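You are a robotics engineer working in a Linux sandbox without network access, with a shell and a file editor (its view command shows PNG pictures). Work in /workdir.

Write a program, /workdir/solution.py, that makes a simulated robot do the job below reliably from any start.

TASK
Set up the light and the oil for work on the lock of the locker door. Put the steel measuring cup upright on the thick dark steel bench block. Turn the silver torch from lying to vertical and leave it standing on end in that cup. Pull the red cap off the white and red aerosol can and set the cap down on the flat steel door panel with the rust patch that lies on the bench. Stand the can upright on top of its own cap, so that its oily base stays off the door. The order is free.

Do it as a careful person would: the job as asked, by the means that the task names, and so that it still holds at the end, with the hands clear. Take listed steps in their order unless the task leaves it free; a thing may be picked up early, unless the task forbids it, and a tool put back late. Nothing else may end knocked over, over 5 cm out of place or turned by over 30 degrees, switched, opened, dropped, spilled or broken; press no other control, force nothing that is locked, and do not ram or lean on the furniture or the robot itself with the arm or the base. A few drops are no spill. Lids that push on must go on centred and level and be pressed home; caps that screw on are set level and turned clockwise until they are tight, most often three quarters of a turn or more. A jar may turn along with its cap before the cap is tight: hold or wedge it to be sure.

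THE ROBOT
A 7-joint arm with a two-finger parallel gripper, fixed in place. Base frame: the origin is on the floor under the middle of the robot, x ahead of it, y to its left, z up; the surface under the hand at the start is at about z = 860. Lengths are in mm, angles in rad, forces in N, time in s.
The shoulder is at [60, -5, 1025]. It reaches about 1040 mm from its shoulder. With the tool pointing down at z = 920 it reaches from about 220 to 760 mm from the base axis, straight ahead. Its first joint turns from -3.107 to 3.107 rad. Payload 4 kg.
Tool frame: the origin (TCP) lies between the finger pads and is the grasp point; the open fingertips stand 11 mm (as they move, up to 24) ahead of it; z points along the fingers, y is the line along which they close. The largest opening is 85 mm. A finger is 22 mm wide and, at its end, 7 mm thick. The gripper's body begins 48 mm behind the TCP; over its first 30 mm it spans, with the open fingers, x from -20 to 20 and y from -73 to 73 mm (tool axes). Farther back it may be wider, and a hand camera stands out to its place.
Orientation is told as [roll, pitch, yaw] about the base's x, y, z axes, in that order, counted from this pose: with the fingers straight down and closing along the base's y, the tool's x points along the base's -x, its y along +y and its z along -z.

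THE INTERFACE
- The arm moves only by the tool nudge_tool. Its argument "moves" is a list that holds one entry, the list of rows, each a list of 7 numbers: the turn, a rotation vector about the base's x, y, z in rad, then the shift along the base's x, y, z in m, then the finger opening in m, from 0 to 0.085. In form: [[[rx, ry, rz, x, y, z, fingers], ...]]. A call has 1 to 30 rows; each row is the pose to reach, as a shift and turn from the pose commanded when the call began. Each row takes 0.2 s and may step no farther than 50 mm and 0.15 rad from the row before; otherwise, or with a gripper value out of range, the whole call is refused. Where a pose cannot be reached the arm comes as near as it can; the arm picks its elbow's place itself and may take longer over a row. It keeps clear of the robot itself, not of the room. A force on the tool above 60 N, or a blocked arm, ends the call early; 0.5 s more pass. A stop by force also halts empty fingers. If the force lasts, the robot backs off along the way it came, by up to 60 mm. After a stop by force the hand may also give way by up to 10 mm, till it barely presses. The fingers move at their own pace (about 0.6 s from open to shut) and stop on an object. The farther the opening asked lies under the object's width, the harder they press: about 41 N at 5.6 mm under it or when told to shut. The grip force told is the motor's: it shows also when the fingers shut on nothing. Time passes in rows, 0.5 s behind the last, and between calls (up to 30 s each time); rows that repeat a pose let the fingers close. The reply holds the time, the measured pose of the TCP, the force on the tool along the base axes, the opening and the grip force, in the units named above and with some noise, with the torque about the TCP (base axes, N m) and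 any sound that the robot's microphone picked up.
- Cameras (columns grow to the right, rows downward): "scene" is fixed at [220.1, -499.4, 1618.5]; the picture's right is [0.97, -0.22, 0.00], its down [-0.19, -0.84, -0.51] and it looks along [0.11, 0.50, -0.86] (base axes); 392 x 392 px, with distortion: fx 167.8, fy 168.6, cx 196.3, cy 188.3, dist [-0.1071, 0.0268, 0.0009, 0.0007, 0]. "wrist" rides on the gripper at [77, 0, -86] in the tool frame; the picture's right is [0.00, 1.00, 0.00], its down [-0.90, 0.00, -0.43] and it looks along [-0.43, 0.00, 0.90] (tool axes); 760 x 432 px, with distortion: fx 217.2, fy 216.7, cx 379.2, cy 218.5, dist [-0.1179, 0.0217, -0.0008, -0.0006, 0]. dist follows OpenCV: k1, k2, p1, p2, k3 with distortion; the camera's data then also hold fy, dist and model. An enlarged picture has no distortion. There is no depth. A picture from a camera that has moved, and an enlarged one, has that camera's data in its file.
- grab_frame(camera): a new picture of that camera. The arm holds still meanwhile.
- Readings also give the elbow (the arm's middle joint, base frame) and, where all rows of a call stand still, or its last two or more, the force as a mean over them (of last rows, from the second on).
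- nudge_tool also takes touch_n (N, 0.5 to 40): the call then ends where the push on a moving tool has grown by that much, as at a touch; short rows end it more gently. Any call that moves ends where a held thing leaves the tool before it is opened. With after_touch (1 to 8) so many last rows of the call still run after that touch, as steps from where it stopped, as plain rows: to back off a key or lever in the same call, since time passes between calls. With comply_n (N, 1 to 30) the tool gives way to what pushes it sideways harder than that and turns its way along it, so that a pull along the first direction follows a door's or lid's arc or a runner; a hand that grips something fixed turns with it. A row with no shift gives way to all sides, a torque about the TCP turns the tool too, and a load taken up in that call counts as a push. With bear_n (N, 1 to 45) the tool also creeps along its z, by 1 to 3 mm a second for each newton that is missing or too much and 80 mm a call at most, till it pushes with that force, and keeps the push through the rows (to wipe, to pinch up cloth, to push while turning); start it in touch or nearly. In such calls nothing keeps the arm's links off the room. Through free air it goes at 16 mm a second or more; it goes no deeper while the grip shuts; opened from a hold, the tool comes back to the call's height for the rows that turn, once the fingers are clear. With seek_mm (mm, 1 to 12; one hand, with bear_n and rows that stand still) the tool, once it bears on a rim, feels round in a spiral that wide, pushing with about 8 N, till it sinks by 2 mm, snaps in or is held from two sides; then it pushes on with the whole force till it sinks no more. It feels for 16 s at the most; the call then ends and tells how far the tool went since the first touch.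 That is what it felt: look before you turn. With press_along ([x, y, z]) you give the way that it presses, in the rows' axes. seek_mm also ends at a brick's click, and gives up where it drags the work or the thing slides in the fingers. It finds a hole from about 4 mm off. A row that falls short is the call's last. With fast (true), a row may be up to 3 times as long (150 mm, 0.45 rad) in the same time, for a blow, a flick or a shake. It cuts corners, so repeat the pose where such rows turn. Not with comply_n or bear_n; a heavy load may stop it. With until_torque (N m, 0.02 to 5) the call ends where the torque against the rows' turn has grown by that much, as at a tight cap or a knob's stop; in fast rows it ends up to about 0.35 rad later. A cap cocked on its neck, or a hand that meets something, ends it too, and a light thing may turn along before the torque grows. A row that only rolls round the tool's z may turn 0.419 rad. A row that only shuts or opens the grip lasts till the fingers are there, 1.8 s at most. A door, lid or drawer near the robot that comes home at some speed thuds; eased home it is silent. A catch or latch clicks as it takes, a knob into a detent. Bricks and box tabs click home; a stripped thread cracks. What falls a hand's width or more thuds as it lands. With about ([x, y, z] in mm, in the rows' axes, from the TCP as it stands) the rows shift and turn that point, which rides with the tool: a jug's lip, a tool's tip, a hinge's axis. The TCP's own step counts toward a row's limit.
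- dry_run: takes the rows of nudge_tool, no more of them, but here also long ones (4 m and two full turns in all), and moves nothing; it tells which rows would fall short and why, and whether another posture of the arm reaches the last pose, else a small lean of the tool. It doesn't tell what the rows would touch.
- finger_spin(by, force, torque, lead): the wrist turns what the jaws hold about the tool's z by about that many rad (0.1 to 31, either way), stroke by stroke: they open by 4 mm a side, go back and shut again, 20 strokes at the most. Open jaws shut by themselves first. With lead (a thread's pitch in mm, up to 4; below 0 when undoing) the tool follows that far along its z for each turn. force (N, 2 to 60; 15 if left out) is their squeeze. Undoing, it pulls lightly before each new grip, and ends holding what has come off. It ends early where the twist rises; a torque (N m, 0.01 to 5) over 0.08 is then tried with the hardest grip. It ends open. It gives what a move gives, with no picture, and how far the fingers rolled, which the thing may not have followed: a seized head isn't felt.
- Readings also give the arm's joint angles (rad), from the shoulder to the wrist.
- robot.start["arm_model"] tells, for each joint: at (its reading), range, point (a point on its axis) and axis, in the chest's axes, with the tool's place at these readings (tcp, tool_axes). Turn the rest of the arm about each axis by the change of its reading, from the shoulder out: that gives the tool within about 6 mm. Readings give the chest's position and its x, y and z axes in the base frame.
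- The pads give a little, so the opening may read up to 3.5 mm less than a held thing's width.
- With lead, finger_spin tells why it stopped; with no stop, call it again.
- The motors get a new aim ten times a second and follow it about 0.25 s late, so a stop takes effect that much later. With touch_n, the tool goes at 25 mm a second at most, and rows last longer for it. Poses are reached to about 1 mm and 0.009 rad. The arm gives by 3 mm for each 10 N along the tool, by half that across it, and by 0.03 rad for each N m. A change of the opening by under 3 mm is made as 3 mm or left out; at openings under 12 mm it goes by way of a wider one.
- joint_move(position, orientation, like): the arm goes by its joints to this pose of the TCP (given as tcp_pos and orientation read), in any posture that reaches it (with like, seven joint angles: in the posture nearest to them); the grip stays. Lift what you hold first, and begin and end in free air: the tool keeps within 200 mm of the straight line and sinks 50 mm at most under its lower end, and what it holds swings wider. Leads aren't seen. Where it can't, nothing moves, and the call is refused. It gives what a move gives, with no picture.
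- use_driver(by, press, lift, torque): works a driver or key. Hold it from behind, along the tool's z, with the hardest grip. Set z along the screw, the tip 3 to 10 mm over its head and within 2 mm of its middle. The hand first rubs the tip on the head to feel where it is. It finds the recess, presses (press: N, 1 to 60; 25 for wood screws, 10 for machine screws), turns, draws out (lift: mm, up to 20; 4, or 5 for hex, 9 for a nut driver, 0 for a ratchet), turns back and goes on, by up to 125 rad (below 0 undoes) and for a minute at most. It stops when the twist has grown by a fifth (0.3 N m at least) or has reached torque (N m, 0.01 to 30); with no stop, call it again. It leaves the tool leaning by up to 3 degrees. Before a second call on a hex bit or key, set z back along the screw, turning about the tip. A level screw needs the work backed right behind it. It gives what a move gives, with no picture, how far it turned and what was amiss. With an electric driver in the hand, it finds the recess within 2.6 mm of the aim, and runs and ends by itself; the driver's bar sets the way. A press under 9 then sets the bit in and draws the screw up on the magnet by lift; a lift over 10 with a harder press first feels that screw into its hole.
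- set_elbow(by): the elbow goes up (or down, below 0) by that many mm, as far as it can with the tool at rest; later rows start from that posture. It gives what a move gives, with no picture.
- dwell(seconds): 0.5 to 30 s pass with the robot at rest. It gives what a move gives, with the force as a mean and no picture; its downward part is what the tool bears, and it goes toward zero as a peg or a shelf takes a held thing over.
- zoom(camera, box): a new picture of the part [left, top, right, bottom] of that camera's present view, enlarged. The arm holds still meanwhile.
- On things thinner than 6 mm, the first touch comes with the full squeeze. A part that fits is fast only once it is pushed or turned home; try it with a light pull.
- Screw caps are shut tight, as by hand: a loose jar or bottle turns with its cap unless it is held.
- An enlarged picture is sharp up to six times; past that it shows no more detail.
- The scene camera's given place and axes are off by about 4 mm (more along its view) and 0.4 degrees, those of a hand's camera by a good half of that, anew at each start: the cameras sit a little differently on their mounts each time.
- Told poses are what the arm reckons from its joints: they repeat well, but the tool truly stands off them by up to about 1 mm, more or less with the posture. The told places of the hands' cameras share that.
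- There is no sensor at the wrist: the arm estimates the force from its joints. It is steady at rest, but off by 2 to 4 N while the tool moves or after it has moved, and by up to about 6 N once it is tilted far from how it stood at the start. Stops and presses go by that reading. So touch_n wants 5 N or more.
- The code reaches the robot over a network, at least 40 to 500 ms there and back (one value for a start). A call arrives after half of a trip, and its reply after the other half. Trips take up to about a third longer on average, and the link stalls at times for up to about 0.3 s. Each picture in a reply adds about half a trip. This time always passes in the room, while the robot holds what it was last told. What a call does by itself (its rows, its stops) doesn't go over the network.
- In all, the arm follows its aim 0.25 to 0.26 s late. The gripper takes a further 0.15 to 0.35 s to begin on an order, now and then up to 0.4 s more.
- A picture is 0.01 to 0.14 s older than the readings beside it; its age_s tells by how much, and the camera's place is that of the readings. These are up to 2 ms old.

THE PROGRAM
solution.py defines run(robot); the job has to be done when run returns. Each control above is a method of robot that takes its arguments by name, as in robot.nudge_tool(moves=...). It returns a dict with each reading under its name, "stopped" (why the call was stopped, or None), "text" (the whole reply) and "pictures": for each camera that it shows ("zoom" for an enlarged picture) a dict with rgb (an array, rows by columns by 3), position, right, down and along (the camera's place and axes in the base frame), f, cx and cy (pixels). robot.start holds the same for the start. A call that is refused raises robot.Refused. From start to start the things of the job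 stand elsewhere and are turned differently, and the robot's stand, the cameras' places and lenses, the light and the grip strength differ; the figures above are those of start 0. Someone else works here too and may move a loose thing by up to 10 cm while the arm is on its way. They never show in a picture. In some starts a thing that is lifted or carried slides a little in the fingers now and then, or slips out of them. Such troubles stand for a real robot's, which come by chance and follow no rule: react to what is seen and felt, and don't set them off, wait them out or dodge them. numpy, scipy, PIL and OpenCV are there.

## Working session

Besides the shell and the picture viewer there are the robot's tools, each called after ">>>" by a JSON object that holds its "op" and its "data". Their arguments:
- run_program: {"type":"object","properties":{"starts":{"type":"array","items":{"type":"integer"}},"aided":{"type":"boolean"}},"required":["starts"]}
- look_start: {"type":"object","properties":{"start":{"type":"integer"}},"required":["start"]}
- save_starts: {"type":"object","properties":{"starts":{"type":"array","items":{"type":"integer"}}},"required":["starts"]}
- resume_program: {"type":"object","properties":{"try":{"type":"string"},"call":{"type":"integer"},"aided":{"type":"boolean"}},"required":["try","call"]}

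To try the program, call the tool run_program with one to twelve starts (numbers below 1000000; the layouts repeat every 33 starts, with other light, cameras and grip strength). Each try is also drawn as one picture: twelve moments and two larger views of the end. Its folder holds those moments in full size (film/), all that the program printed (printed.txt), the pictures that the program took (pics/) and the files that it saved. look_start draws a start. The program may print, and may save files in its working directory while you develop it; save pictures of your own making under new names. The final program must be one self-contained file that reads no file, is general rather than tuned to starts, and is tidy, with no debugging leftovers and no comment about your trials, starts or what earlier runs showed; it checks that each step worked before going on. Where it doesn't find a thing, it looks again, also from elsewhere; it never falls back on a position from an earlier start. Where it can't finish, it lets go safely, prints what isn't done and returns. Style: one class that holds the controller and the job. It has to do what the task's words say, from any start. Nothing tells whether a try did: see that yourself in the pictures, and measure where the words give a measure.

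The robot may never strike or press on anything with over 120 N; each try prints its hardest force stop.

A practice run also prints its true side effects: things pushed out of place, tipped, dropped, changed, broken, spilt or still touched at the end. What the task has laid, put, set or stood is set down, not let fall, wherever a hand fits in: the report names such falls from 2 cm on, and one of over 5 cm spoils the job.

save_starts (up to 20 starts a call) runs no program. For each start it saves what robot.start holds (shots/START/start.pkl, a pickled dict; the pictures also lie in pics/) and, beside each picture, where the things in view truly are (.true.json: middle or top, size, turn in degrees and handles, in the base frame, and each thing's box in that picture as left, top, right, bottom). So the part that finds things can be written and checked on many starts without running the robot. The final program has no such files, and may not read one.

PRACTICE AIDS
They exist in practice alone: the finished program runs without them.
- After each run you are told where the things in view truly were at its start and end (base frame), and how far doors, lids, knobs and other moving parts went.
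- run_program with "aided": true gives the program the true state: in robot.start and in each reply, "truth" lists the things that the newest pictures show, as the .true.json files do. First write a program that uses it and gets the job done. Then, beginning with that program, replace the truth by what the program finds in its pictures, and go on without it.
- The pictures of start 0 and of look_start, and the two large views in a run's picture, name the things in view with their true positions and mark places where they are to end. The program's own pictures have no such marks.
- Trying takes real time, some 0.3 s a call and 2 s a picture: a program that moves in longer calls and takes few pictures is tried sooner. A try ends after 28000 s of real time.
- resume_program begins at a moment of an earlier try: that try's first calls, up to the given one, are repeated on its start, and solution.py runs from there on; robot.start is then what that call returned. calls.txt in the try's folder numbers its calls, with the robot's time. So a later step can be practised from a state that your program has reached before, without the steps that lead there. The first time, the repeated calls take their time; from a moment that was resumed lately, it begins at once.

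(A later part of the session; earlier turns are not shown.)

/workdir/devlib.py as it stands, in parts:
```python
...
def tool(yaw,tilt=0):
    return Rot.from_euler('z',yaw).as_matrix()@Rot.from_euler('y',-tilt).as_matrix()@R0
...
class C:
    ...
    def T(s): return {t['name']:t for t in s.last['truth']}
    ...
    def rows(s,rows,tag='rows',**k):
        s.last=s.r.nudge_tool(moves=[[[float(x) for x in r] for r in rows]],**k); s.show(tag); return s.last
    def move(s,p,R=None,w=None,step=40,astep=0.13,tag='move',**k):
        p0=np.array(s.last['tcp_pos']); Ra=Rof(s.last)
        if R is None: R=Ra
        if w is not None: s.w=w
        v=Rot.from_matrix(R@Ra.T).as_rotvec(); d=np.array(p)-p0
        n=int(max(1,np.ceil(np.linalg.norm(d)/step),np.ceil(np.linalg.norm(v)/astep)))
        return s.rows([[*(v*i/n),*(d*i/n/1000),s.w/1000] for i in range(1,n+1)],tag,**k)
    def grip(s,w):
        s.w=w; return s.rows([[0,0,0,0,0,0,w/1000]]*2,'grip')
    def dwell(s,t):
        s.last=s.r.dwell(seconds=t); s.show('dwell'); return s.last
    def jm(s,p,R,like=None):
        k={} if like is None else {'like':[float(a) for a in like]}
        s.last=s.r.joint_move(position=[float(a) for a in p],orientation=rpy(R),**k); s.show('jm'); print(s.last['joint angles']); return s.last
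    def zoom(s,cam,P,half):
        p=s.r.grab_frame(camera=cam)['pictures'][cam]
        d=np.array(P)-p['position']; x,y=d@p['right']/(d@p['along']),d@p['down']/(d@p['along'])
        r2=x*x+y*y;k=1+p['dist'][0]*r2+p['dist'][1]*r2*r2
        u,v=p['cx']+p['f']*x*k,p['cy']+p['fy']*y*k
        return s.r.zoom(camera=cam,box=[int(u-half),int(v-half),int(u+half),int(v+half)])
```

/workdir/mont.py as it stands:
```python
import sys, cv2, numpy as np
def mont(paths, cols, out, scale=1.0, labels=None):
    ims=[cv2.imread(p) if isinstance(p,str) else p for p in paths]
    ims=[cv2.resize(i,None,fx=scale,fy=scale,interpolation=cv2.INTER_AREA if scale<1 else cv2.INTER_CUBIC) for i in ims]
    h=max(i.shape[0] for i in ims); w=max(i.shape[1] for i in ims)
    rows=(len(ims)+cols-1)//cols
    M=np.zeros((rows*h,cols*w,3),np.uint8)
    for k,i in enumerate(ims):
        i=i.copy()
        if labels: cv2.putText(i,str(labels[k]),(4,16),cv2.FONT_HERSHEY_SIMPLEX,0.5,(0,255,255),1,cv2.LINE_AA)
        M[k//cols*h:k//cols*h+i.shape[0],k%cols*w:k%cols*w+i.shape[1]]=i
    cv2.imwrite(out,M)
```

```bash
cd /workdir; cat >> devlib.py <<'E'
import builtins
_log=open('log.txt','a',buffering=1)
def print(*a,**k): builtins.print(*a,file=_log,**k)
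E
cat > solution.py <<'E'
import sys; sys.path.insert(0,'/workdir')
from devlib import *
def run(robot):
    c=C(robot)
    P=np.array(c.T()['lid']['centre'])
    az=np.arctan2(P[1],P[0]-60)
    R=tool(az+np.pi)
    c.jm([P[0],P[1],1150],R,like=[az,0.3,0,1.3,0,1.5,0])
    robot.grab_frame(camera='wrist')
    c.move([P[0],P[1],1015],R)
    c.grip(0)
    c.dwell(1)
    print('press and twist')
    c.rows([[0,0,0,0,0,0,0]]*5,bear_n=30)
    c.rows([[0,0,0.1*i,0,0,0,0] for i in range(1,6)],bear_n=30)
    c.rows([[0,0,-0.1*i,0,0,0,0] for i in range(1,6)],bear_n=30)
    print('press and tilt about tool x')
    ax=R[:,0]
    for k in range(8):
        c.rows([[*(ax*0.01*i),0,0,0,0] for i in range(1,4)])
    c.zoom('scene',c.T()['lid']['centre'],30)
    for k in range(8):
        c.rows([[*(-ax*0.01*i),0,0,0,0] for i in range(1,4)])
    c.move([P[0],P[1],1040],R,step=5)
E
```

```text
(no output)
```

>>> {"op": "run_program", "data": {"starts": [0], "aided": true}}

```text
start 0: the program ran to its end; ended at 46 s after 27 calls; force stops 0; side effects: lubricant can/cap is still touched; picture: runs/005_start0/film.png
truly, at the start (base frame, mm): measuring cup middle [434.0, -324.0, 886.0], turned 158.0 degrees; steel bench block middle [408.0, 73.0, 885.0], turned 57.0 degrees; torch middle [359.0, -523.0, 882.0], turned 73.0 degrees; penetrating oil can middle [418.0, -86.0, 941.0], turned -134.0 degrees; locker box door panel middle [685.0, 76.0, 870.0], turned -92.0 degrees; lid middle [418.0, -86.0, 1013.0], turned -134.0 degrees
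truly, at the end (base frame, mm): measuring cup middle [434.0, -324.0, 886.0], turned 158.0 degrees; steel bench block middle [408.0, 73.0, 885.0], turned 57.0 degrees; torch middle [359.0, -523.0, 882.0], turned 73.0 degrees; penetrating oil can middle [416.0, -87.0, 941.0], turned -138.0 degrees; locker box door panel middle [685.0, 76.0, 870.0], turned -92.0 degrees; lid middle [412.0, -90.0, 1030.0], turned -137.0 degrees; spare locker key middle [610.0, -135.0, 862.0], turned -20.0 degrees; hinge screw middle [614.0, -211.0, 865.0], turned -70.0 degrees; hinge screw middle [613.0, -248.0, 865.0], turned -30.0 degrees; screw tray middle [635.0, -250.0, 869.0], turned -90.0 degrees; hinge screw middle [624.0, -282.0, 865.0], turned 160.0 degrees; screwdriver middle [657.0, -406.0, 872.0], turned -10.0 degrees; locker box door lock barrel middle [669.0, 207.0, 870.0], turned to -0.0 degrees (shut 0.0, open 360.0); locker box door stop middle [833.0, 8.0, 985.0], turned to 40.0 degrees (shut -45.0, open 60.0)
truly, parts that move: locker box door stop turns from -45 (shut) to 60 (open) degrees: 40 at the start, 40 to 40 on the way, 40 at the end; locker box hinge turns from 0 (shut) to 95 (open) degrees: 0 at the start, 0 to 0 on the way, 0 at the end; locker box door lock barrel turns from 0 (shut) to 360 (open) degrees: -0 at the start, -0 to -0 on the way, -0 at the end
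```

```bash
cd /workdir; cat runs/005_start0/log.txt
```

```text
jm       t8.4 [418.2, -85.8, 1150.0] [0.0, 0.002, 2.906] F [-2.2, -1.3, 2.1] M [0.1, -0.29, 0.01] w 85.1 0.0  | lid [418, -86, 1013] y-134 t0 | pen [418, -86, 941] y-134 t0
[-0.283, 0.131, -0.054, 1.386, 0.007, 1.625, -0.007]
move     t10.4 [417.6, -86.3, 1014.6] [0.002, 0.0, 2.906] F [-2.4, 0.0, -0.2] M [-0.03, -0.39, 0.0] w 85.1 0.0  | lid [418, -86, 1013] y-134 t0 | pen [418, -86, 941] y-134 t0
grip     t12.8 [417.7, -85.9, 1015.1] [0.002, 0.002, 2.906] F [-2.1, 0.2, -0.2] M [-0.01, -0.28, 0.07] w 65.1 40.8  | lid [418, -86, 1013] y-134 t0 | pen [418, -86, 941] y-134 t0
dwell    t14.6 [417.7, -86.0, 1015.1] [0.004, 0.002, 2.908] F [-2.2, 0.2, 0.0] M [-0.08, -0.3, 0.07] w 65.1 40.6  | lid [418, -86, 1013] y-134 t0 | pen [418, -86, 941] y-134 t0
press and twist
rows     t16.4 [418.4, -85.9, 1011.2] [0.0, 0.01, 2.911] F [-4.3, 0.8, 26.6] M [-0.08, -0.13, 0.14] w 64.9 39.8  | lid [418, -86, 1013] y-136 t0 | pen [418, -86, 941] y-134 t0
rows     t18.2 [420.4, -87.1, 1007.8] [0.007, 0.016, -2.887] F [-4.4, 0.2, 27.4] M [-0.11, -0.38, -0.12] w 64.9 39.6  | lid [420, -88, 1013] y-109 t0 | pen [420, -88, 941] y-110 t0
rows     t19.9 [420.6, -87.0, 1006.8] [0.0, 0.019, 2.918] F [-2.0, -1.4, 28.0] M [0.2, -0.23, 0.42] w 64.9 38.9  | lid [420, -87, 1013] y-137 t0 | pen [420, -87, 941] y-137 t0
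press and tilt about tool x
rows     t21.3 [420.8, -87.1, 1006.7] [-0.002, 0.02, 2.913] F [-2.3, 0.5, 28.4] M [-0.6, 0.0, 0.19] w 64.9 38.9  | lid [420, -87, 1013] y-137 t0 | pen [420, -87, 941] y-137 t0
rows     t22.7 [420.6, -89.5, 1007.0] [-0.021, 0.018, 2.904] F [-3.8, -2.5, 31.8] M [-1.0, -0.15, 0.1] w 64.9 39.1  | lid [420, -89, 1013] y-137 t1 | pen [421, -88, 941] y-138 t1
rows     t24.1 [420.2, -91.2, 1007.5] [-0.037, 0.021, 2.904] F [-4.4, -6.4, 32.3] M [-1.14, 0.24, -0.05] w 64.9 39.4  | lid [420, -91, 1014] y-137 t2 | pen [420, -89, 942] y-137 t2
rows     t25.5 [420.2, -93.4, 1007.8] [-0.054, 0.019, 2.899] F [-4.7, -6.6, 32.2] M [-2.0, 0.09, -0.07] w 64.9 39.7  | lid [420, -94, 1014] y-138 t3 | pen [420, -90, 942] y-138 t3
rows     t26.9 [419.8, -95.7, 1008.2] [-0.073, 0.021, 2.897] F [-6.1, -9.3, 33.6] M [-2.21, 0.42, 0.0] w 64.9 38.9  | lid [419, -96, 1014] y-138 t4 | pen [420, -91, 942] y-138 t4
rows     t28.3 [419.7, -97.5, 1008.4] [-0.093, 0.021, 2.892] F [-7.8, -13.1, 33.6] M [-2.34, 0.26, -0.04] w 64.9 39.7  | lid [419, -98, 1015] y-138 t4 | pen [420, -92, 943] y-138 t4
rows     t29.7 [419.3, -98.6, 1009.2] [-0.11, 0.023, 2.892] F [-5.5, -15.0, 31.7] M [-2.64, 0.63, -0.01] w 65.1 40.8  | lid [419, -99, 1015] y-138 t5 | pen [420, -93, 943] y-138 t5
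rows     t31.1 [421.1, -89.6, 1011.9] [-0.201, 0.02, 2.904] F [-5.2, -0.8, 38.8] M [-0.97, -0.18, -0.15] w 65.1 40.0  | lid [421, -90, 1018] y-137 t10 | pen [422, -84, 942] y-138 t2 heard: pop
rows     t33.6 [420.9, -90.0, 1011.1] [-0.171, 0.021, 2.902] F [-4.9, -1.1, 37.5] M [-0.97, -0.05, -0.19] w 65.1 40.2  | lid [421, -91, 1017] y-138 t8 | pen [422, -85, 942] y-138 t2
rows     t34.9 [421.1, -89.1, 1010.2] [-0.147, 0.021, 2.904] F [-4.4, -1.7, 37.4] M [-0.83, -0.24, -0.23] w 65.1 40.5  | lid [421, -90, 1016] y-137 t7 | pen [422, -85, 942] y-138 t2
rows     t36.4 [421.2, -88.8, 1009.6] [-0.122, 0.021, 2.901] F [-4.0, -1.3, 35.0] M [-0.62, -0.32, 0.0] w 65.1 39.9  | lid [421, -89, 1016] y-137 t6 | pen [422, -85, 942] y-138 t2
rows     t37.7 [421.5, -88.4, 1009.0] [-0.096, 0.024, 2.903] F [-4.0, -1.4, 35.3] M [-0.73, -0.2, 0.03] w 65.1 40.3  | lid [421, -89, 1015] y-137 t4 | pen [422, -85, 942] y-138 t2
rows     t39.1 [421.7, -86.8, 1008.4] [-0.07, 0.019, 2.904] F [-3.0, 0.7, 33.3] M [-0.47, -0.39, 0.1] w 65.1 40.3  | lid [422, -87, 1014] y-137 t3 | pen [422, -84, 942] y-138 t2
rows     t40.5 [421.9, -85.6, 1008.0] [-0.05, 0.024, 2.904] F [-1.3, 2.8, 32.0] M [-0.37, -0.31, -0.02] w 64.9 39.4  | lid [422, -86, 1014] y-137 t2 | pen [422, -84, 942] y-138 t1
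rows     t41.9 [422.4, -84.3, 1007.3] [-0.028, 0.023, 2.906] F [-1.0, 3.7, 30.0] M [0.06, -0.52, 0.01] w 64.9 39.9  | lid [422, -84, 1013] y-137 t1 | pen [422, -83, 941] y-137 t1 heard: snap
rows     t43.3 [422.4, -82.5, 1006.9] [-0.01, 0.019, 2.913] F [-0.8, 5.4, 30.7] M [0.38, -0.44, 0.02] w 64.9 39.5  | lid [422, -83, 1013] y-137 t0 | pen [422, -82, 941] y-137 t0
move     t45.5 [412.9, -90.1, 1024.2] [0.007, -0.02, 2.902] F [-0.5, -0.4, -0.6] M [0.04, -0.02, -0.02] w 64.9 38.7  | lid [412, -90, 1030] y-137 t2 | pen [416, -87, 941] y-138 t0 heard: pop
```

```bash
cd /workdir; ls runs; cat > solution.py <<'E'
import sys; sys.path.insert(0,'/workdir')
from devlib import *
def run(robot):
    c=C(robot)
    P=np.array(c.T()['lid']['centre'])
    az=np.arctan2(P[1],P[0]-60)
    R=tool(az+np.pi)
    c.jm([P[0],P[1],1150],R,like=[az,0.3,0,1.3,0,1.5,0])
    robot.grab_frame(camera='wrist')
    P=np.array(c.T()['lid']['centre'])
    c.move([P[0],P[1],1100],R)
    c.move([P[0],P[1],1015],R)
    c.grip(0)
    c.rows([[0,0,0,0,0,0,0]]*5,bear_n=30,tag='press')
    ax=R[:,0]; n=0
    for k in range(16):
        r=c.rows([[*(ax*0.0125*i),0,0,0,0] for i in range(1,3)],tag='tilt'); n+=1
        if 'pop' in r['text'] or r['stopped']: break
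    a=-0.025*n
    c.rows([[*(ax*a*min(1,i/8)*0.5),0,0,0.003*i,0] for i in range(1,9)],tag='lift')
    c.rows([[*(ax*a*min(1,i/4)*0.5),0,0,0.008*i,0] for i in range(1,9)],tag='lift')
    c.dwell(1)
    c.zoom('scene',c.T()['penetrating oil can']['centre'],30)
E
```

```text
003_start0
004_start0
004_start2
004_start3
004_start4
005_start0
```

>>> {"op": "run_program", "data": {"starts": [0,2,3,4,5,6], "aided": true}}

```text
start 0: the program ran to its end; ended at 42 s after 27 calls; force stops 0; side effects: lubricant can/cap is still touched; picture: runs/006_start0/film.png
truly, at the start (base frame, mm): measuring cup middle [434.0, -324.0, 886.0], turned 158.0 degrees; steel bench block middle [408.0, 73.0, 885.0], turned 57.0 degrees; torch middle [359.0, -523.0, 882.0], turned 73.0 degrees; penetrating oil can middle [418.0, -86.0, 941.0], turned -134.0 degrees; locker box door panel middle [685.0, 76.0, 870.0], turned -92.0 degrees; lid middle [418.0, -86.0, 1013.0], turned -134.0 degrees
truly, at the end (base frame, mm): measuring cup middle [434.0, -324.0, 886.0], turned 158.0 degrees; steel bench block middle [408.0, 73.0, 885.0], turned 57.0 degrees; torch middle [359.0, -523.0, 882.0], turned 73.0 degrees; penetrating oil can middle [418.0, -86.0, 1017.0], turned -137.0 degrees; locker box door panel middle [685.0, 76.0, 870.0], turned -92.0 degrees; lid middle [417.0, -85.0, 1089.0], turned -137.0 degrees; spare locker key middle [610.0, -135.0, 862.0], turned -20.0 degrees; hinge screw middle [614.0, -211.0, 865.0], turned -70.0 degrees; hinge screw middle [613.0, -248.0, 865.0], turned -30.0 degrees; hinge screw middle [657.0, -214.0, 865.0], turned -150.0 degrees; screw tray middle [635.0, -250.0, 869.0], turned -90.0 degrees; hinge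 screw middle [624.0, -282.0, 865.0], turned 160.0 degrees; hinge screw middle [651.0, -246.0, 865.0], turned 10.0 degrees; hinge screw middle [656.0, -289.0, 865.0], turned 80.0 degrees; screwdriver middle [657.0, -406.0, 872.0], turned -10.0 degrees; locker box door stop middle [833.0, 8.0, 985.0], turned to 40.0 degrees (shut -45.0, open 60.0)
truly, parts that move: locker box door stop turns from -45 (shut) to 60 (open) degrees: 40 at the start, 40 to 40 on the way, 40 at the end; locker box hinge turns from 0 (shut) to 95 (open) degrees: 0 at the start, 0 to 0 on the way, 0 at the end

start 2: the program ran to its end; ended at 34 s after 27 calls; force stops 0; side effects: lubricant can/cap is still touched; picture: runs/006_start2/film.png
truly, at the start (base frame, mm): measuring cup middle [511.0, 148.0, 886.0], turned -65.0 degrees; steel bench block middle [124.0, 544.0, 885.0], turned -118.0 degrees; torch middle [794.0, -176.0, 882.0], turned 44.0 degrees; penetrating oil can middle [409.0, 253.0, 941.0], turned -62.0 degrees; locker box door panel middle [466.0, 574.0, 870.0], turned -47.0 degrees; lid middle [409.0, 253.0, 1013.0], turned -62.0 degrees
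truly, at the end (base frame, mm): measuring cup middle [511.0, 148.0, 886.0], turned -65.0 degrees; steel bench block middle [124.0, 544.0, 885.0], turned -118.0 degrees; torch middle [794.0, -176.0, 882.0], turned 44.0 degrees; penetrating oil can middle [409.0, 252.0, 1017.0], turned -64.0 degrees; locker box door panel middle [466.0, 574.0, 870.0], turned -47.0 degrees; lid middle [408.0, 253.0, 1089.0], turned -65.0 degrees; spare locker key middle [562.0, 371.0, 862.0], turned 25.0 degrees; hinge screw middle [619.0, 320.0, 865.0], turned -25.0 degrees; hinge screw middle [644.0, 294.0, 865.0], turned 15.0 degrees; hinge screw middle [651.0, 348.0, 865.0], turned -105.0 degrees; screw tray middle [661.0, 308.0, 869.0], turned -45.0 degrees; hinge screw middle [675.0, 278.0, 865.0], turned -155.0 degrees; hinge screw middle [669.0, 322.0, 865.0], turned 55.0 degrees; hinge screw middle [704.0, 295.0, 865.0], turned 125.0 degrees; middle bench drawer middle [580.0, 191.0, 728.0], slid to 0.0 (shut 0.0, open 320.0); screwdriver middle [787.0, 213.0, 872.0], turned 35.0 degrees
truly, parts that move: middle bench drawer slides from 0 (shut) to 320 (open) mm: 0 at the start, 0 to 0 on the way, 0 at the end; locker box door stop turns from -45 (shut) to 60 (open) degrees: 40 at the start, 40 to 40 on the way, 40 at the end; locker box hinge turns from 0 (shut) to 95 (open) degrees: 0 at the start, 0 to 0 on the way, 0 at the end

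start 3: the program ran to its end; ended at 25 s after 14 calls; force stops 0; side effects: lubricant can/cap is still touched; picture: runs/006_start3/film.png
truly, at the start (base frame, mm): measuring cup middle [524.0, 108.0, 886.0], turned -147.0 degrees; steel bench block middle [153.0, 464.0, 885.0], turned 42.0 degrees; torch middle [649.0, -89.0, 882.0], turned 99.0 degrees; penetrating oil can middle [438.0, 223.0, 941.0], turned 25.0 degrees; locker box door panel middle [501.0, 539.0, 870.0], turned -47.0 degrees; lid middle [438.0, 223.0, 1013.0], turned 25.0 degrees
truly, at the end (base frame, mm): measuring cup middle [524.0, 108.0, 886.0], turned -147.0 degrees; steel bench block middle [153.0, 464.0, 885.0], turned 42.0 degrees; torch middle [649.0, -89.0, 882.0], turned 99.0 degrees; penetrating oil can middle [439.0, 224.0, 941.0], turned 23.0 degrees; locker box door panel middle [501.0, 539.0, 870.0], turned -47.0 degrees; lid middle [438.0, 223.0, 1088.0], turned 22.0 degrees; spare locker key middle [597.0, 336.0, 862.0], turned 25.0 degrees; hinge screw middle [654.0, 285.0, 865.0], turned -25.0 degrees; hinge screw middle [680.0, 258.0, 865.0], turned 15.0 degrees; hinge screw middle [686.0, 313.0, 865.0], turned -105.0 degrees; screw tray middle [697.0, 272.0, 869.0], turned -45.0 degrees; hinge screw middle [711.0, 242.0, 865.0], turned -155.0 degrees; hinge screw middle [705.0, 287.0, 865.0], turned 55.0 degrees; hinge screw middle [739.0, 260.0, 865.0], turned 125.0 degrees; screwdriver middle [822.0, 178.0, 872.0], turned 35.0 degrees
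truly, parts that move: locker box hinge turns from 0 (shut) to 95 (open) degrees: 0 at the start, 0 to 0 on the way, 0 at the end

start 4: the program ran to its end; ended at 37 s after 27 calls; force stops 0; side effects: lubricant can/cap is still touched; picture: runs/006_start4/film.png
truly, at the start (base frame, mm): measuring cup middle [499.0, 121.0, 886.0], turned 43.0 degrees; steel bench block middle [183.0, 554.0, 885.0], turned 148.0 degrees; torch middle [631.0, -32.0, 882.0], turned 65.0 degrees; penetrating oil can middle [411.0, 212.0, 941.0], turned 173.0 degrees; locker box door panel middle [501.0, 539.0, 870.0], turned -47.0 degrees; lid middle [411.0, 212.0, 1013.0], turned 173.0 degrees
truly, at the end (base frame, mm): measuring cup middle [499.0, 121.0, 886.0], turned 43.0 degrees; steel bench block middle [183.0, 554.0, 885.0], turned 148.0 degrees; torch middle [631.0, -32.0, 882.0], turned 65.0 degrees; penetrating oil can middle [411.0, 210.0, 1014.0], turned 175.0 degrees; locker box door panel middle [501.0, 539.0, 870.0], turned -47.0 degrees; lid middle [412.0, 212.0, 1086.0], turned 176.0 degrees; spare locker key middle [597.0, 336.0, 862.0], turned 25.0 degrees; hinge screw middle [654.0, 285.0, 865.0], turned -25.0 degrees; hinge screw middle [680.0, 259.0, 865.0], turned 15.0 degrees; hinge screw middle [686.0, 313.0, 865.0], turned -105.0 degrees; screw tray middle [696.0, 273.0, 869.0], turned -45.0 degrees; hinge screw middle [711.0, 242.0, 865.0], turned -155.0 degrees; hinge screw middle [705.0, 287.0, 865.0], turned 55.0 degrees; hinge screw middle [739.0, 260.0, 865.0], turned 125.0 degrees; screwdriver middle [822.0, 178.0, 872.0], turned 35.0 degrees

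start 5: the program ran to its end; ended at 37 s after 19 calls; force stops 0; side effects: lubricant can/cap is still touched; picture: runs/006_start5/film.png
truly, at the start (base frame, mm): measuring cup middle [499.0, 105.0, 886.0], turned -102.0 degrees; steel bench block middle [172.0, 493.0, 885.0], turned -104.0 degrees; torch middle [784.0, -166.0, 882.0], turned -58.0 degrees; penetrating oil can middle [416.0, 216.0, 941.0], turned 3.0 degrees; locker box door panel middle [466.0, 503.0, 870.0], turned -47.0 degrees; lid middle [416.0, 216.0, 1013.0], turned 3.0 degrees
truly, at the end (base frame, mm): measuring cup middle [499.0, 105.0, 886.0], turned -102.0 degrees; steel bench block middle [172.0, 493.0, 885.0], turned -104.0 degrees; torch middle [784.0, -166.0, 882.0], turned -58.0 degrees; penetrating oil can middle [414.0, 223.0, 941.0], turned 1.0 degrees; locker box door panel middle [466.0, 503.0, 870.0], turned -47.0 degrees; lid middle [415.0, 215.0, 1089.0], turned 0.0 degrees; spare locker key middle [562.0, 301.0, 862.0], turned 25.0 degrees; hinge screw middle [619.0, 249.0, 865.0], turned -25.0 degrees; hinge screw middle [644.0, 223.0, 865.0], turned 15.0 degrees; hinge screw middle [651.0, 278.0, 865.0], turned -105.0 degrees; screw tray middle [661.0, 237.0, 869.0], turned -45.0 degrees; hinge screw middle [669.0, 251.0, 865.0], turned 55.0 degrees; hinge screw middle [675.0, 207.0, 865.0], turned -155.0 degrees; hinge screw middle [704.0, 224.0, 865.0], turned 125.0 degrees; middle bench drawer middle [580.0, 120.0, 728.0], slid to 0.0 (shut 0.0, open 320.0); screwdriver middle [787.0, 142.0, 872.0], turned 35.0 degrees
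truly, parts that move: locker box door stop turns from -45 (shut) to 60 (open) degrees: 40 at the start, 40 to 40 on the way, 40 at the end; locker box hinge turns from 0 (shut) to 95 (open) degrees: 0 at the start, 0 to 0 on the way, 0 at the end; middle bench drawer slides from 0 (shut) to 320 (open) mm: 0 at the start, 0 to 0 on the way, 0 at the end; left bench drawer slides from 0 (shut) to 320 (open) mm: 0 at the start, 0 to 0 on the way, 0 at the end

start 6: the program ran to its end; ended at 27 s after 14 calls; force stops 0; side effects: lubricant can/cap is still touched; picture: runs/006_start6/film.png
truly, at the start (base frame, mm): measuring cup middle [486.0, 269.0, 886.0], turned -128.0 degrees; steel bench block middle [195.0, 495.0, 885.0], turned 180.0 degrees; torch middle [707.0, -17.0, 882.0], turned -143.0 degrees; penetrating oil can middle [316.0, 351.0, 941.0], turned 74.0 degrees; locker box door panel middle [466.0, 645.0, 870.0], turned -47.0 degrees; lid middle [316.0, 351.0, 1013.0], turned 74.0 degrees
truly, at the end (base frame, mm): measuring cup middle [486.0, 269.0, 886.0], turned -128.0 degrees; steel bench block middle [195.0, 495.0, 885.0], turned 180.0 degrees; torch middle [707.0, -17.0, 882.0], turned -143.0 degrees; penetrating oil can middle [315.0, 352.0, 941.0], turned 74.0 degrees; locker box door panel middle [466.0, 645.0, 870.0], turned -47.0 degrees; lid middle [315.0, 351.0, 1090.0], turned 74.0 degrees; spare locker key middle [562.0, 442.0, 862.0], turned 25.0 degrees; hinge screw middle [619.0, 391.0, 865.0], turned -25.0 degrees; hinge screw middle [644.0, 365.0, 865.0], turned 15.0 degrees; hinge screw middle [651.0, 419.0, 865.0], turned -105.0 degrees; screw tray middle [661.0, 378.0, 869.0], turned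 -45.0 degrees; hinge screw middle [669.0, 393.0, 865.0], turned 55.0 degrees; hinge screw middle [675.0, 348.0, 865.0], turned -155.0 degrees; hinge screw middle [704.0, 366.0, 865.0], turned 125.0 degrees
truly, parts that move: locker box door lock barrel turns from 0 (shut) to 360 (open) degrees: -0 at the start, -0 to -0 on the way, -0 at the end
```

```bash
cd /workdir; for d in $(ls -d runs/006_*); do echo $d $(grep -c tilt $d/log.txt); grep -E "^(tilt)" $d/log.txt | tail -3 | cut -c1-200; tail -1 $d/log.txt| cut -c1-200; done
```

```text
runs/006_start0 16
tilt     t32.2 [419.5, -92.5, 1013.0] [-0.304, 0.019, 2.901] F [-5.1, -8.8, 20.2] M [-1.03, -0.12, -0.12] w 68.8 39.6  | lid [417, -93, 1016] y-138 t12 | pen [422, -78, 946] y-137 t12
tilt     t33.4 [419.5, -92.9, 1012.9] [-0.335, 0.018, 2.899] F [-5.1, -8.9, 20.7] M [-0.78, -0.13, -0.12] w 68.3 38.9  | lid [417, -93, 1016] y-138 t14 | pen [422, -77, 946] y-138 t14
tilt     t34.6 [419.8, -92.6, 1012.8] [-0.36, 0.015, 2.903] F [-4.6, -8.0, 22.1] M [-1.06, -0.17, -0.03] w 68.3 40.2  | lid [418, -93, 1016] y-138 t15 | pen [423, -75, 946] y-138 t15
dwell    t41.2 [418.2, -85.5, 1089.7] [0.0, 0.0, 2.904] F [-2.7, -0.1, -2.8] M [0.05, -0.49, -0.08] w 64.9 39.5  | lid [417, -85, 1089] y-137 t1 | pen [418, -86, 1017] y-137 t1
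runs/006_start2 16
tilt     t26.2 [416.4, 248.0, 1011.0] [-0.311, 0.014, -2.524] F [4.5, -8.1, 26.7] M [-0.86, -0.56, 0.05] w 66.0 34.4  | lid [416, 247, 1016] y-65 t16 | pen [405, 262, 946] y-64 t16
tilt     t27.2 [415.2, 249.2, 1010.4] [-0.344, 0.012, -2.524] F [3.2, -7.5, 27.5] M [-0.73, -0.51, 0.0] w 66.0 34.7  | lid [415, 248, 1015] y-65 t18 | pen [403, 266, 947] y-64 t17
tilt     t28.1 [416.2, 247.5, 1010.2] [-0.359, 0.016, -2.524] F [3.8, -9.9, 27.4] M [-1.0, -0.63, 0.04] w 66.0 34.7  | lid [416, 246, 1015] y-65 t18 | pen [403, 265, 947] y-64 t18
dwell    t34.0 [408.9, 252.9, 1084.7] [-0.004, 0.003, -2.518] F [0.5, -1.7, -3.9] M [0.25, 0.1, 0.03] w 65.1 33.5  | lid [408, 253, 1089] y-65 t1 | pen [409, 252, 1017] y-64 t1
runs/006_start3 3
tilt     t16.2 [439.6, 224.3, 1006.3] [-0.005, 0.009, -2.601] F [-3.3, -0.8, 21.1] M [-0.4, 0.04, 0.06] w 65.2 28.2  | lid [439, 224, 1013] y22 t0 | pen [439, 224, 941] y23 t0
tilt     t17.3 [439.9, 223.7, 1005.9] [-0.017, 0.009, -2.601] F [-0.8, -1.8, 19.9] M [-0.71, -0.02, 0.08] w 65.2 27.6  | lid [439, 223, 1013] y22 t0 | pen [439, 224, 941] y23 t0
tilt     t18.4 [440.1, 223.4, 1007.0] [-0.051, 0.015, -2.604] F [-1.6, -0.9, 21.6] M [-0.66, -0.05, 0.0] w 65.2 28.1  | lid [440, 223, 1014] y22 t2 | pen [439, 224, 941] y23 t0 heard: pop
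dwell    t24.6 [438.0, 222.9, 1080.9] [0.002, -0.002, -2.602] F [-0.5, -0.2, -1.5] M [0.11, -0.02, 0.05] w 65.2 27.5  | lid [438, 223, 1088] y22 t1 | pen [439, 224, 941] y23 t0
runs/006_start4 16
tilt     t28.8 [417.8, 208.4, 1013.0] [-0.307, 0.019, -2.609] F [6.5, -7.0, 27.3] M [-0.93, -0.42, 0.08] w 67.6 36.2  | lid [419, 208, 1016] y176 t13 | pen [409, 221, 946] y175 t13
tilt     t29.7 [418.5, 206.7, 1012.9] [-0.321, 0.019, -2.609] F [7.3, -8.4, 26.1] M [-1.0, -0.46, 0.02] w 67.6 35.9  | lid [420, 206, 1016] y176 t14 | pen [409, 220, 946] y175 t14
tilt     t30.7 [417.7, 207.5, 1012.8] [-0.354, 0.021, -2.608] F [6.7, -7.3, 26.3] M [-0.73, -0.3, 0.14] w 67.6 35.8  | lid [419, 207, 1016] y177 t16 | pen [407, 223, 947] y176 t16
dwell    t36.6 [410.8, 212.1, 1085.7] [-0.002, 0.0, -2.606] F [0.6, 0.9, -4.0] M [-0.05, -0.06, -0.13] w 65.2 35.4  | lid [412, 212, 1086] y176 t2 | pen [411, 210, 1014] y175 t2
runs/006_start5 8
tilt     t25.4 [422.1, 210.6, 1008.7] [-0.086, 0.016, -2.597] F [1.3, -9.8, 23.8] M [-1.66, -0.86, -0.04] w 65.5 33.1  | lid [421, 209, 1015] y0 t4 | pen [419, 213, 943] y1 t4
tilt     t26.8 [422.6, 209.1, 1008.7] [-0.1, 0.017, -2.599] F [2.6, -11.7, 23.1] M [-1.89, -0.95, -0.09] w 65.5 33.0  | lid [422, 208, 1015] y0 t4 | pen [419, 213, 943] y1 t4
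tilt     t28.2 [420.1, 215.2, 1010.9] [-0.171, 0.023, -2.597] F [-2.2, -4.7, 28.6] M [-0.52, -0.64, -0.02] w 65.5 32.5  | lid [420, 214, 1017] y0 t8 | pen [416, 219, 942] y1 t3 heard: pop
dwell    t35.4 [415.8, 215.6, 1082.8] [-0.005, 0.0, -2.592] F [-1.3, -3.2, -0.6] M [0.5, -0.22, -0.16] w 65.5 32.0  | lid [415, 215, 1089] y0 t1 | pen [414, 223, 941] y1 t0
runs/006_start6 3
tilt     t16.8 [317.3, 351.8, 1005.5] [0.0, 0.01, -2.201] F [1.2, -1.4, 18.9] M [-0.37, -0.38, 0.15] w 65.9 28.6  | lid [316, 352, 1013] y74 t0 | pen [316, 352, 941] y74 t0
tilt     t18.1 [318.7, 351.5, 1005.8] [-0.016, 0.007, -2.204] F [2.5, -2.2, 18.5] M [-0.85, -0.75, 0.09] w 65.9 28.4  | lid [318, 351, 1013] y74 t1 | pen [317, 351, 941] y74 t1
tilt     t19.2 [316.9, 352.1, 1007.0] [-0.054, 0.014, -2.199] F [0.3, -1.0, 22.0] M [-0.51, -0.43, 0.02] w 65.9 28.8  | lid [316, 352, 1014] y75 t3 | pen [315, 352, 941] y74 t0 heard: pop
dwell    t25.7 [315.9, 351.1, 1082.3] [0.0, -0.007, -2.203] F [-0.3, -0.8, -0.2] M [0.11, -0.03, 0.09] w 65.9 27.9  | lid [315, 351, 1090] y74 t1 | pen [315, 352, 941] y74 t0
```

```bash
cd /workdir; for s in 0 2 4; do echo $s; grep -E "^(press|tilt)" runs/006_start$s/log.txt | head -13 | sed -E 's/^(.....).{4}t[0-9.]+ //' | cut -c1-175 | awk 'NR==1||NR>3'; done; python3 -c "
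from mont import *
import glob
mont([sorted(glob.glob(f'runs/006_start{s}/pics/*zoom.png'))[-1] for s in (3,5,6)],3,'v/a.png',1)
"
```

```text
0
[418.4, -86.0, 1015.3] [0.0, 0.009, 2.908] F [-8.2, 1.6, 29.9] M [-0.04, -0.08, 0.12] w 65.1 41.2  | lid [418, -86, 1013] y-134 t0 | pen [418, -86, 941] y-134 t0
[419.4, -87.4, 1013.7] [-0.042, 0.014, 2.906] F [-3.8, -1.5, 24.3] M [-0.88, 0.07, 0.03] w 65.5 40.4  | lid [418, -87, 1013] y-136 t1 | pen [419, -86, 941] y-136 t0
[419.9, -88.7, 1013.1] [-0.064, 0.012, 2.902] F [-4.1, -3.0, 23.1] M [-1.09, 0.06, 0.1] w 66.5 40.5  | lid [419, -88, 1013] y-136 t1 | pen [419, -87, 941] y-136 t1
[419.7, -90.1, 1013.0] [-0.085, 0.014, 2.902] F [-5.6, -3.4, 21.4] M [-1.34, 0.08, 0.06] w 66.7 40.4  | lid [418, -90, 1014] y-136 t2 | pen [419, -88, 942] y-136 t2
[419.6, -90.2, 1011.8] [-0.105, 0.016, 2.901] F [-4.8, -4.7, 20.7] M [-1.35, -0.12, 0.07] w 67.6 40.5  | lid [418, -90, 1014] y-137 t2 | pen [419, -88, 942] y-137 t2
[419.6, -91.3, 1011.5] [-0.122, 0.016, 2.899] F [-5.7, -6.5, 18.8] M [-1.49, -0.07, 0.06] w 68.1 39.9  | lid [418, -91, 1014] y-137 t2 | pen [419, -88, 942] y-137 t2
[420.1, -89.9, 1011.1] [-0.157, 0.012, 2.903] F [-3.2, -5.2, 15.8] M [-1.23, 0.03, 0.05] w 68.8 39.6  | lid [418, -90, 1014] y-137 t3 | pen [419, -86, 942] y-137 t3
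[419.1, -92.1, 1011.7] [-0.173, 0.015, 2.897] F [-4.5, -8.1, 17.5] M [-1.42, 0.27, -0.06] w 68.8 39.6  | lid [417, -92, 1015] y-137 t4 | pen [419, -87, 943] y-137 t4
[419.7, -91.3, 1012.2] [-0.206, 0.016, 2.904] F [-3.6, -7.1, 20.7] M [-1.28, 0.07, -0.02] w 68.8 40.3  | lid [418, -91, 1015] y-137 t6 | pen [420, -84, 944] y-137 t6
[419.7, -92.1, 1012.5] [-0.232, 0.014, 2.904] F [-3.7, -7.2, 19.9] M [-1.18, -0.03, 0.0] w 68.8 39.3  | lid [418, -92, 1016] y-137 t8 | pen [420, -83, 944] y-137 t8
[419.9, -92.6, 1012.7] [-0.255, 0.014, 2.901] F [-3.1, -9.4, 21.2] M [-1.14, 0.39, -0.03] w 68.8 39.8  | lid [418, -93, 1016] y-137 t9 | pen [421, -82, 945] y-137 t9
2
[409.5, 253.9, 1009.2] [-0.002, 0.016, -2.512] F [-1.1, -2.9, 20.9] M [-0.06, 0.12, 0.22] w 64.9 33.8  | lid [409, 254, 1013] y-64 t0 | pen [409, 254, 941] y-63 t0
[411.5, 251.8, 1008.9] [-0.045, 0.015, -2.518] F [-1.3, -3.1, 21.0] M [-0.73, -0.34, 0.18] w 65.1 34.4  | lid [410, 252, 1013] y-65 t1 | pen [410, 253, 941] y-63 t1
[412.5, 251.2, 1008.8] [-0.061, 0.013, -2.52] F [1.1, -4.6, 19.6] M [-0.89, -0.42, 0.04] w 65.5 34.6  | lid [411, 251, 1014] y-65 t2 | pen [410, 252, 942] y-64 t2
[413.7, 249.1, 1009.1] [-0.079, 0.014, -2.522] F [1.9, -7.0, 22.1] M [-1.13, -0.51, -0.05] w 65.5 34.8  | lid [413, 249, 1014] y-65 t3 | pen [411, 251, 942] y-64 t2
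[415.2, 248.4, 1009.5] [-0.091, 0.012, -2.525] F [2.1, -8.7, 21.9] M [-1.27, -0.92, -0.05] w 65.5 34.6  | lid [414, 248, 1014] y-65 t3 | pen [412, 251, 942] y-64 t3
[416.3, 246.7, 1009.8] [-0.108, 0.012, -2.526] F [3.5, -10.3, 21.6] M [-1.47, -1.03, -0.01] w 66.0 34.7  | lid [415, 246, 1015] y-65 t4 | pen [412, 250, 943] y-64 t4
[415.1, 248.7, 1010.3] [-0.15, 0.014, -2.523] F [4.2, -7.0, 23.4] M [-1.11, -0.73, 0.12] w 66.0 34.5  | lid [414, 248, 1015] y-65 t6 | pen [410, 255, 944] y-64 t6
[415.0, 249.0, 1010.7] [-0.178, 0.016, -2.522] F [4.0, -6.4, 25.1] M [-1.2, -0.61, 0.21] w 66.0 34.8  | lid [414, 248, 1016] y-65 t8 | pen [408, 256, 944] y-64 t8
[416.0, 247.6, 1010.8] [-0.193, 0.016, -2.529] F [5.4, -7.4, 24.3] M [-1.53, -0.67, 0.15] w 66.0 34.3  | lid [415, 247, 1016] y-65 t9 | pen [409, 256, 945] y-64 t9
[416.1, 247.9, 1011.0] [-0.227, 0.016, -2.526] F [5.3, -7.5, 26.8] M [-1.39, -0.45, 0.17] w 66.0 34.9  | lid [415, 247, 1016] y-65 t11 | pen [408, 258, 945] y-64 t11
[415.9, 248.4, 1011.0] [-0.262, 0.019, -2.524] F [4.4, -7.9, 28.7] M [-0.98, -0.57, 0.14] w 66.0 34.5  | lid [415, 247, 1016] y-65 t13 | pen [407, 260, 946] y-64 t13
4
[410.9, 212.6, 1013.4] [0.005, 0.017, -2.605] F [-4.2, -3.1, 28.4] M [0.07, 0.12, -0.25] w 65.2 36.6  | lid [412, 212, 1013] y173 t0 | pen [412, 212, 941] y173 t0
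[413.2, 211.4, 1012.3] [-0.044, 0.017, -2.608] F [-1.2, -2.3, 26.4] M [-0.69, -0.31, -0.1] w 65.9 36.9  | lid [414, 211, 1013] y174 t1 | pen [413, 212, 941] y173 t1
[413.5, 210.6, 1011.6] [-0.065, 0.019, -2.613] F [-0.3, -4.3, 24.0] M [-0.73, -0.5, -0.11] w 66.3 36.7  | lid [414, 211, 1013] y174 t1 | pen [413, 211, 941] y173 t1
[414.1, 210.5, 1011.0] [-0.084, 0.017, -2.611] F [0.9, -4.4, 22.0] M [-0.77, -0.62, -0.15] w 67.3 36.4  | lid [415, 210, 1014] y174 t1 | pen [413, 211, 942] y173 t1
[415.0, 208.9, 1010.7] [-0.101, 0.018, -2.609] F [2.1, -4.9, 22.2] M [-1.16, -0.68, -0.11] w 67.6 36.0  | lid [416, 209, 1014] y174 t2 | pen [414, 210, 942] y173 t2
[416.3, 207.6, 1011.0] [-0.117, 0.019, -2.613] F [3.8, -6.3, 21.1] M [-1.4, -0.75, -0.04] w 67.6 36.6  | lid [417, 207, 1014] y174 t3 | pen [415, 210, 942] y173 t3
[417.3, 206.7, 1011.5] [-0.127, 0.023, -2.616] F [4.4, -8.8, 21.3] M [-1.54, -1.0, -0.21] w 67.6 36.0  | lid [418, 207, 1014] y174 t3 | pen [415, 209, 942] y173 t3
[418.4, 205.4, 1011.8] [-0.15, 0.024, -2.616] F [5.5, -9.4, 22.4] M [-1.76, -1.1, -0.17] w 67.6 36.4  | lid [419, 205, 1015] y175 t4 | pen [416, 209, 943] y174 t4
[418.1, 207.3, 1012.5] [-0.19, 0.026, -2.609] F [5.3, -6.8, 24.2] M [-1.32, -0.83, 0.07] w 67.6 36.2  | lid [419, 207, 1015] y175 t7 | pen [413, 213, 944] y174 t7
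[418.5, 207.5, 1012.9] [-0.22, 0.023, -2.613] F [4.5, -6.6, 25.3] M [-1.11, -0.75, -0.16] w 67.6 36.3  | lid [419, 207, 1016] y175 t9 | pen [413, 215, 945] y174 t9
[418.1, 208.0, 1013.0] [-0.248, 0.021, -2.609] F [5.2, -5.8, 25.1] M [-1.37, -0.86, 0.15] w 67.6 36.2  | lid [419, 207, 1016] y176 t10 | pen [411, 217, 945] y175 t10
```

View /workdir/v/a.png

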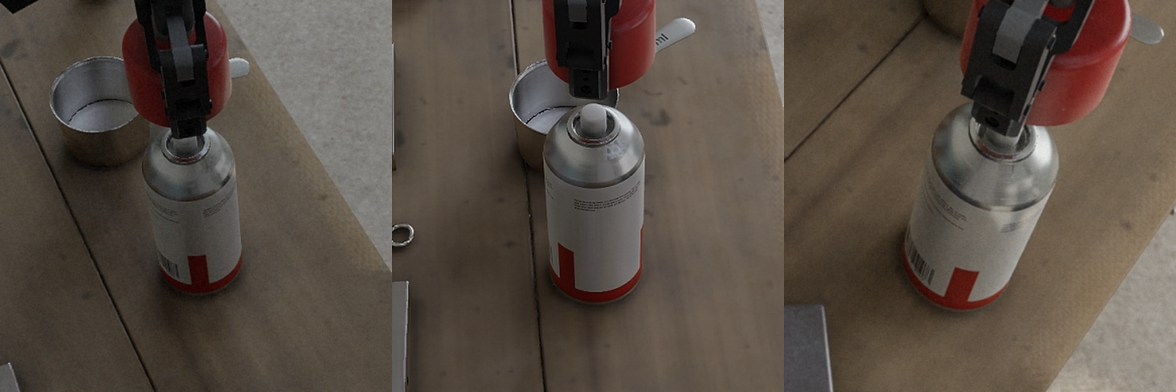

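```bash
cd /workdir; cat > solution.py <<'E'
import sys; sys.path.insert(0,'/workdir')
from devlib import *
def run(robot):
    c=C(robot)
    P=np.array(c.T()['lid']['centre'])
    az=np.arctan2(P[1],P[0]-60)
    R=tool(az+np.pi)
    c.jm([P[0],P[1],1150],R,like=[az,0.3,0,1.3,0,1.5,0])
    robot.grab_frame(camera='wrist')
    P=np.array(c.T()['lid']['centre'])
    c.move([P[0],P[1],1100],R)
    c.move([P[0],P[1],1010],R)
    c.grip(0)
    c.rows([[0,0,0,0,0,0,0]]*8,bear_n=42,tag='press')
    ax=R[:,0]; n=0
    for k in range(16):
        r=c.rows([[*(ax*0.0125*i),0,0,0,0] for i in range(1,3)],tag='tilt',bear_n=42); n+=1
        if 'pop' in r['text'] or r['stopped']: break
    a=-0.025*n
    c.rows([[*(ax*a*min(1,i/8)*0.5),0,0,0.003*i,0] for i in range(1,9)],tag='lift')
    c.rows([[*(ax*a*min(1,i/4)*0.5),0,0,0.008*i,0] for i in range(1,9)],tag='lift')
    c.dwell(1)
    c.move([P[0]*0.8,P[1]*0.8,1150],tool(az+np.pi,1.0))
E
cat > prysum.py <<'E'
import sys,re,glob,numpy as np
for d in sorted(glob.glob(f'runs/{sys.argv[1]}_*'),key=lambda x:int(x.split('start')[1])):
    L=open(d+'/log.txt').read().split('\n')
    t=[l for l in L if l.startswith('tilt')]
    def g(l,k): return np.array(eval(re.search(k+r' (\[.*?\])',l).group(1)))
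    M=[np.hypot(*g(l,'M')[:2]) for l in t]; i=int(np.argmax(M))
    z=eval(re.search(r'(\[.*?\])',t[i]).group(1))[2]
    end=[l for l in L if l.startswith('dwell')][-1]
    print(d[5:],'n',len(t),'pop' if 'pop' in t[-1] else '---','Mmax %.2f at %d'%(M[i],i),'N %.0f f %.0f'%(g(t[i],'F')[2],np.hypot(*g(t[i],'F')[:2])),'z',z,re.search(r' w \S+ \S+',t[i]).group(0),end[end.index('|'):],[h for l in L for h in re.findall('heard: .*',l)])
E
```

```text
(no output)
```

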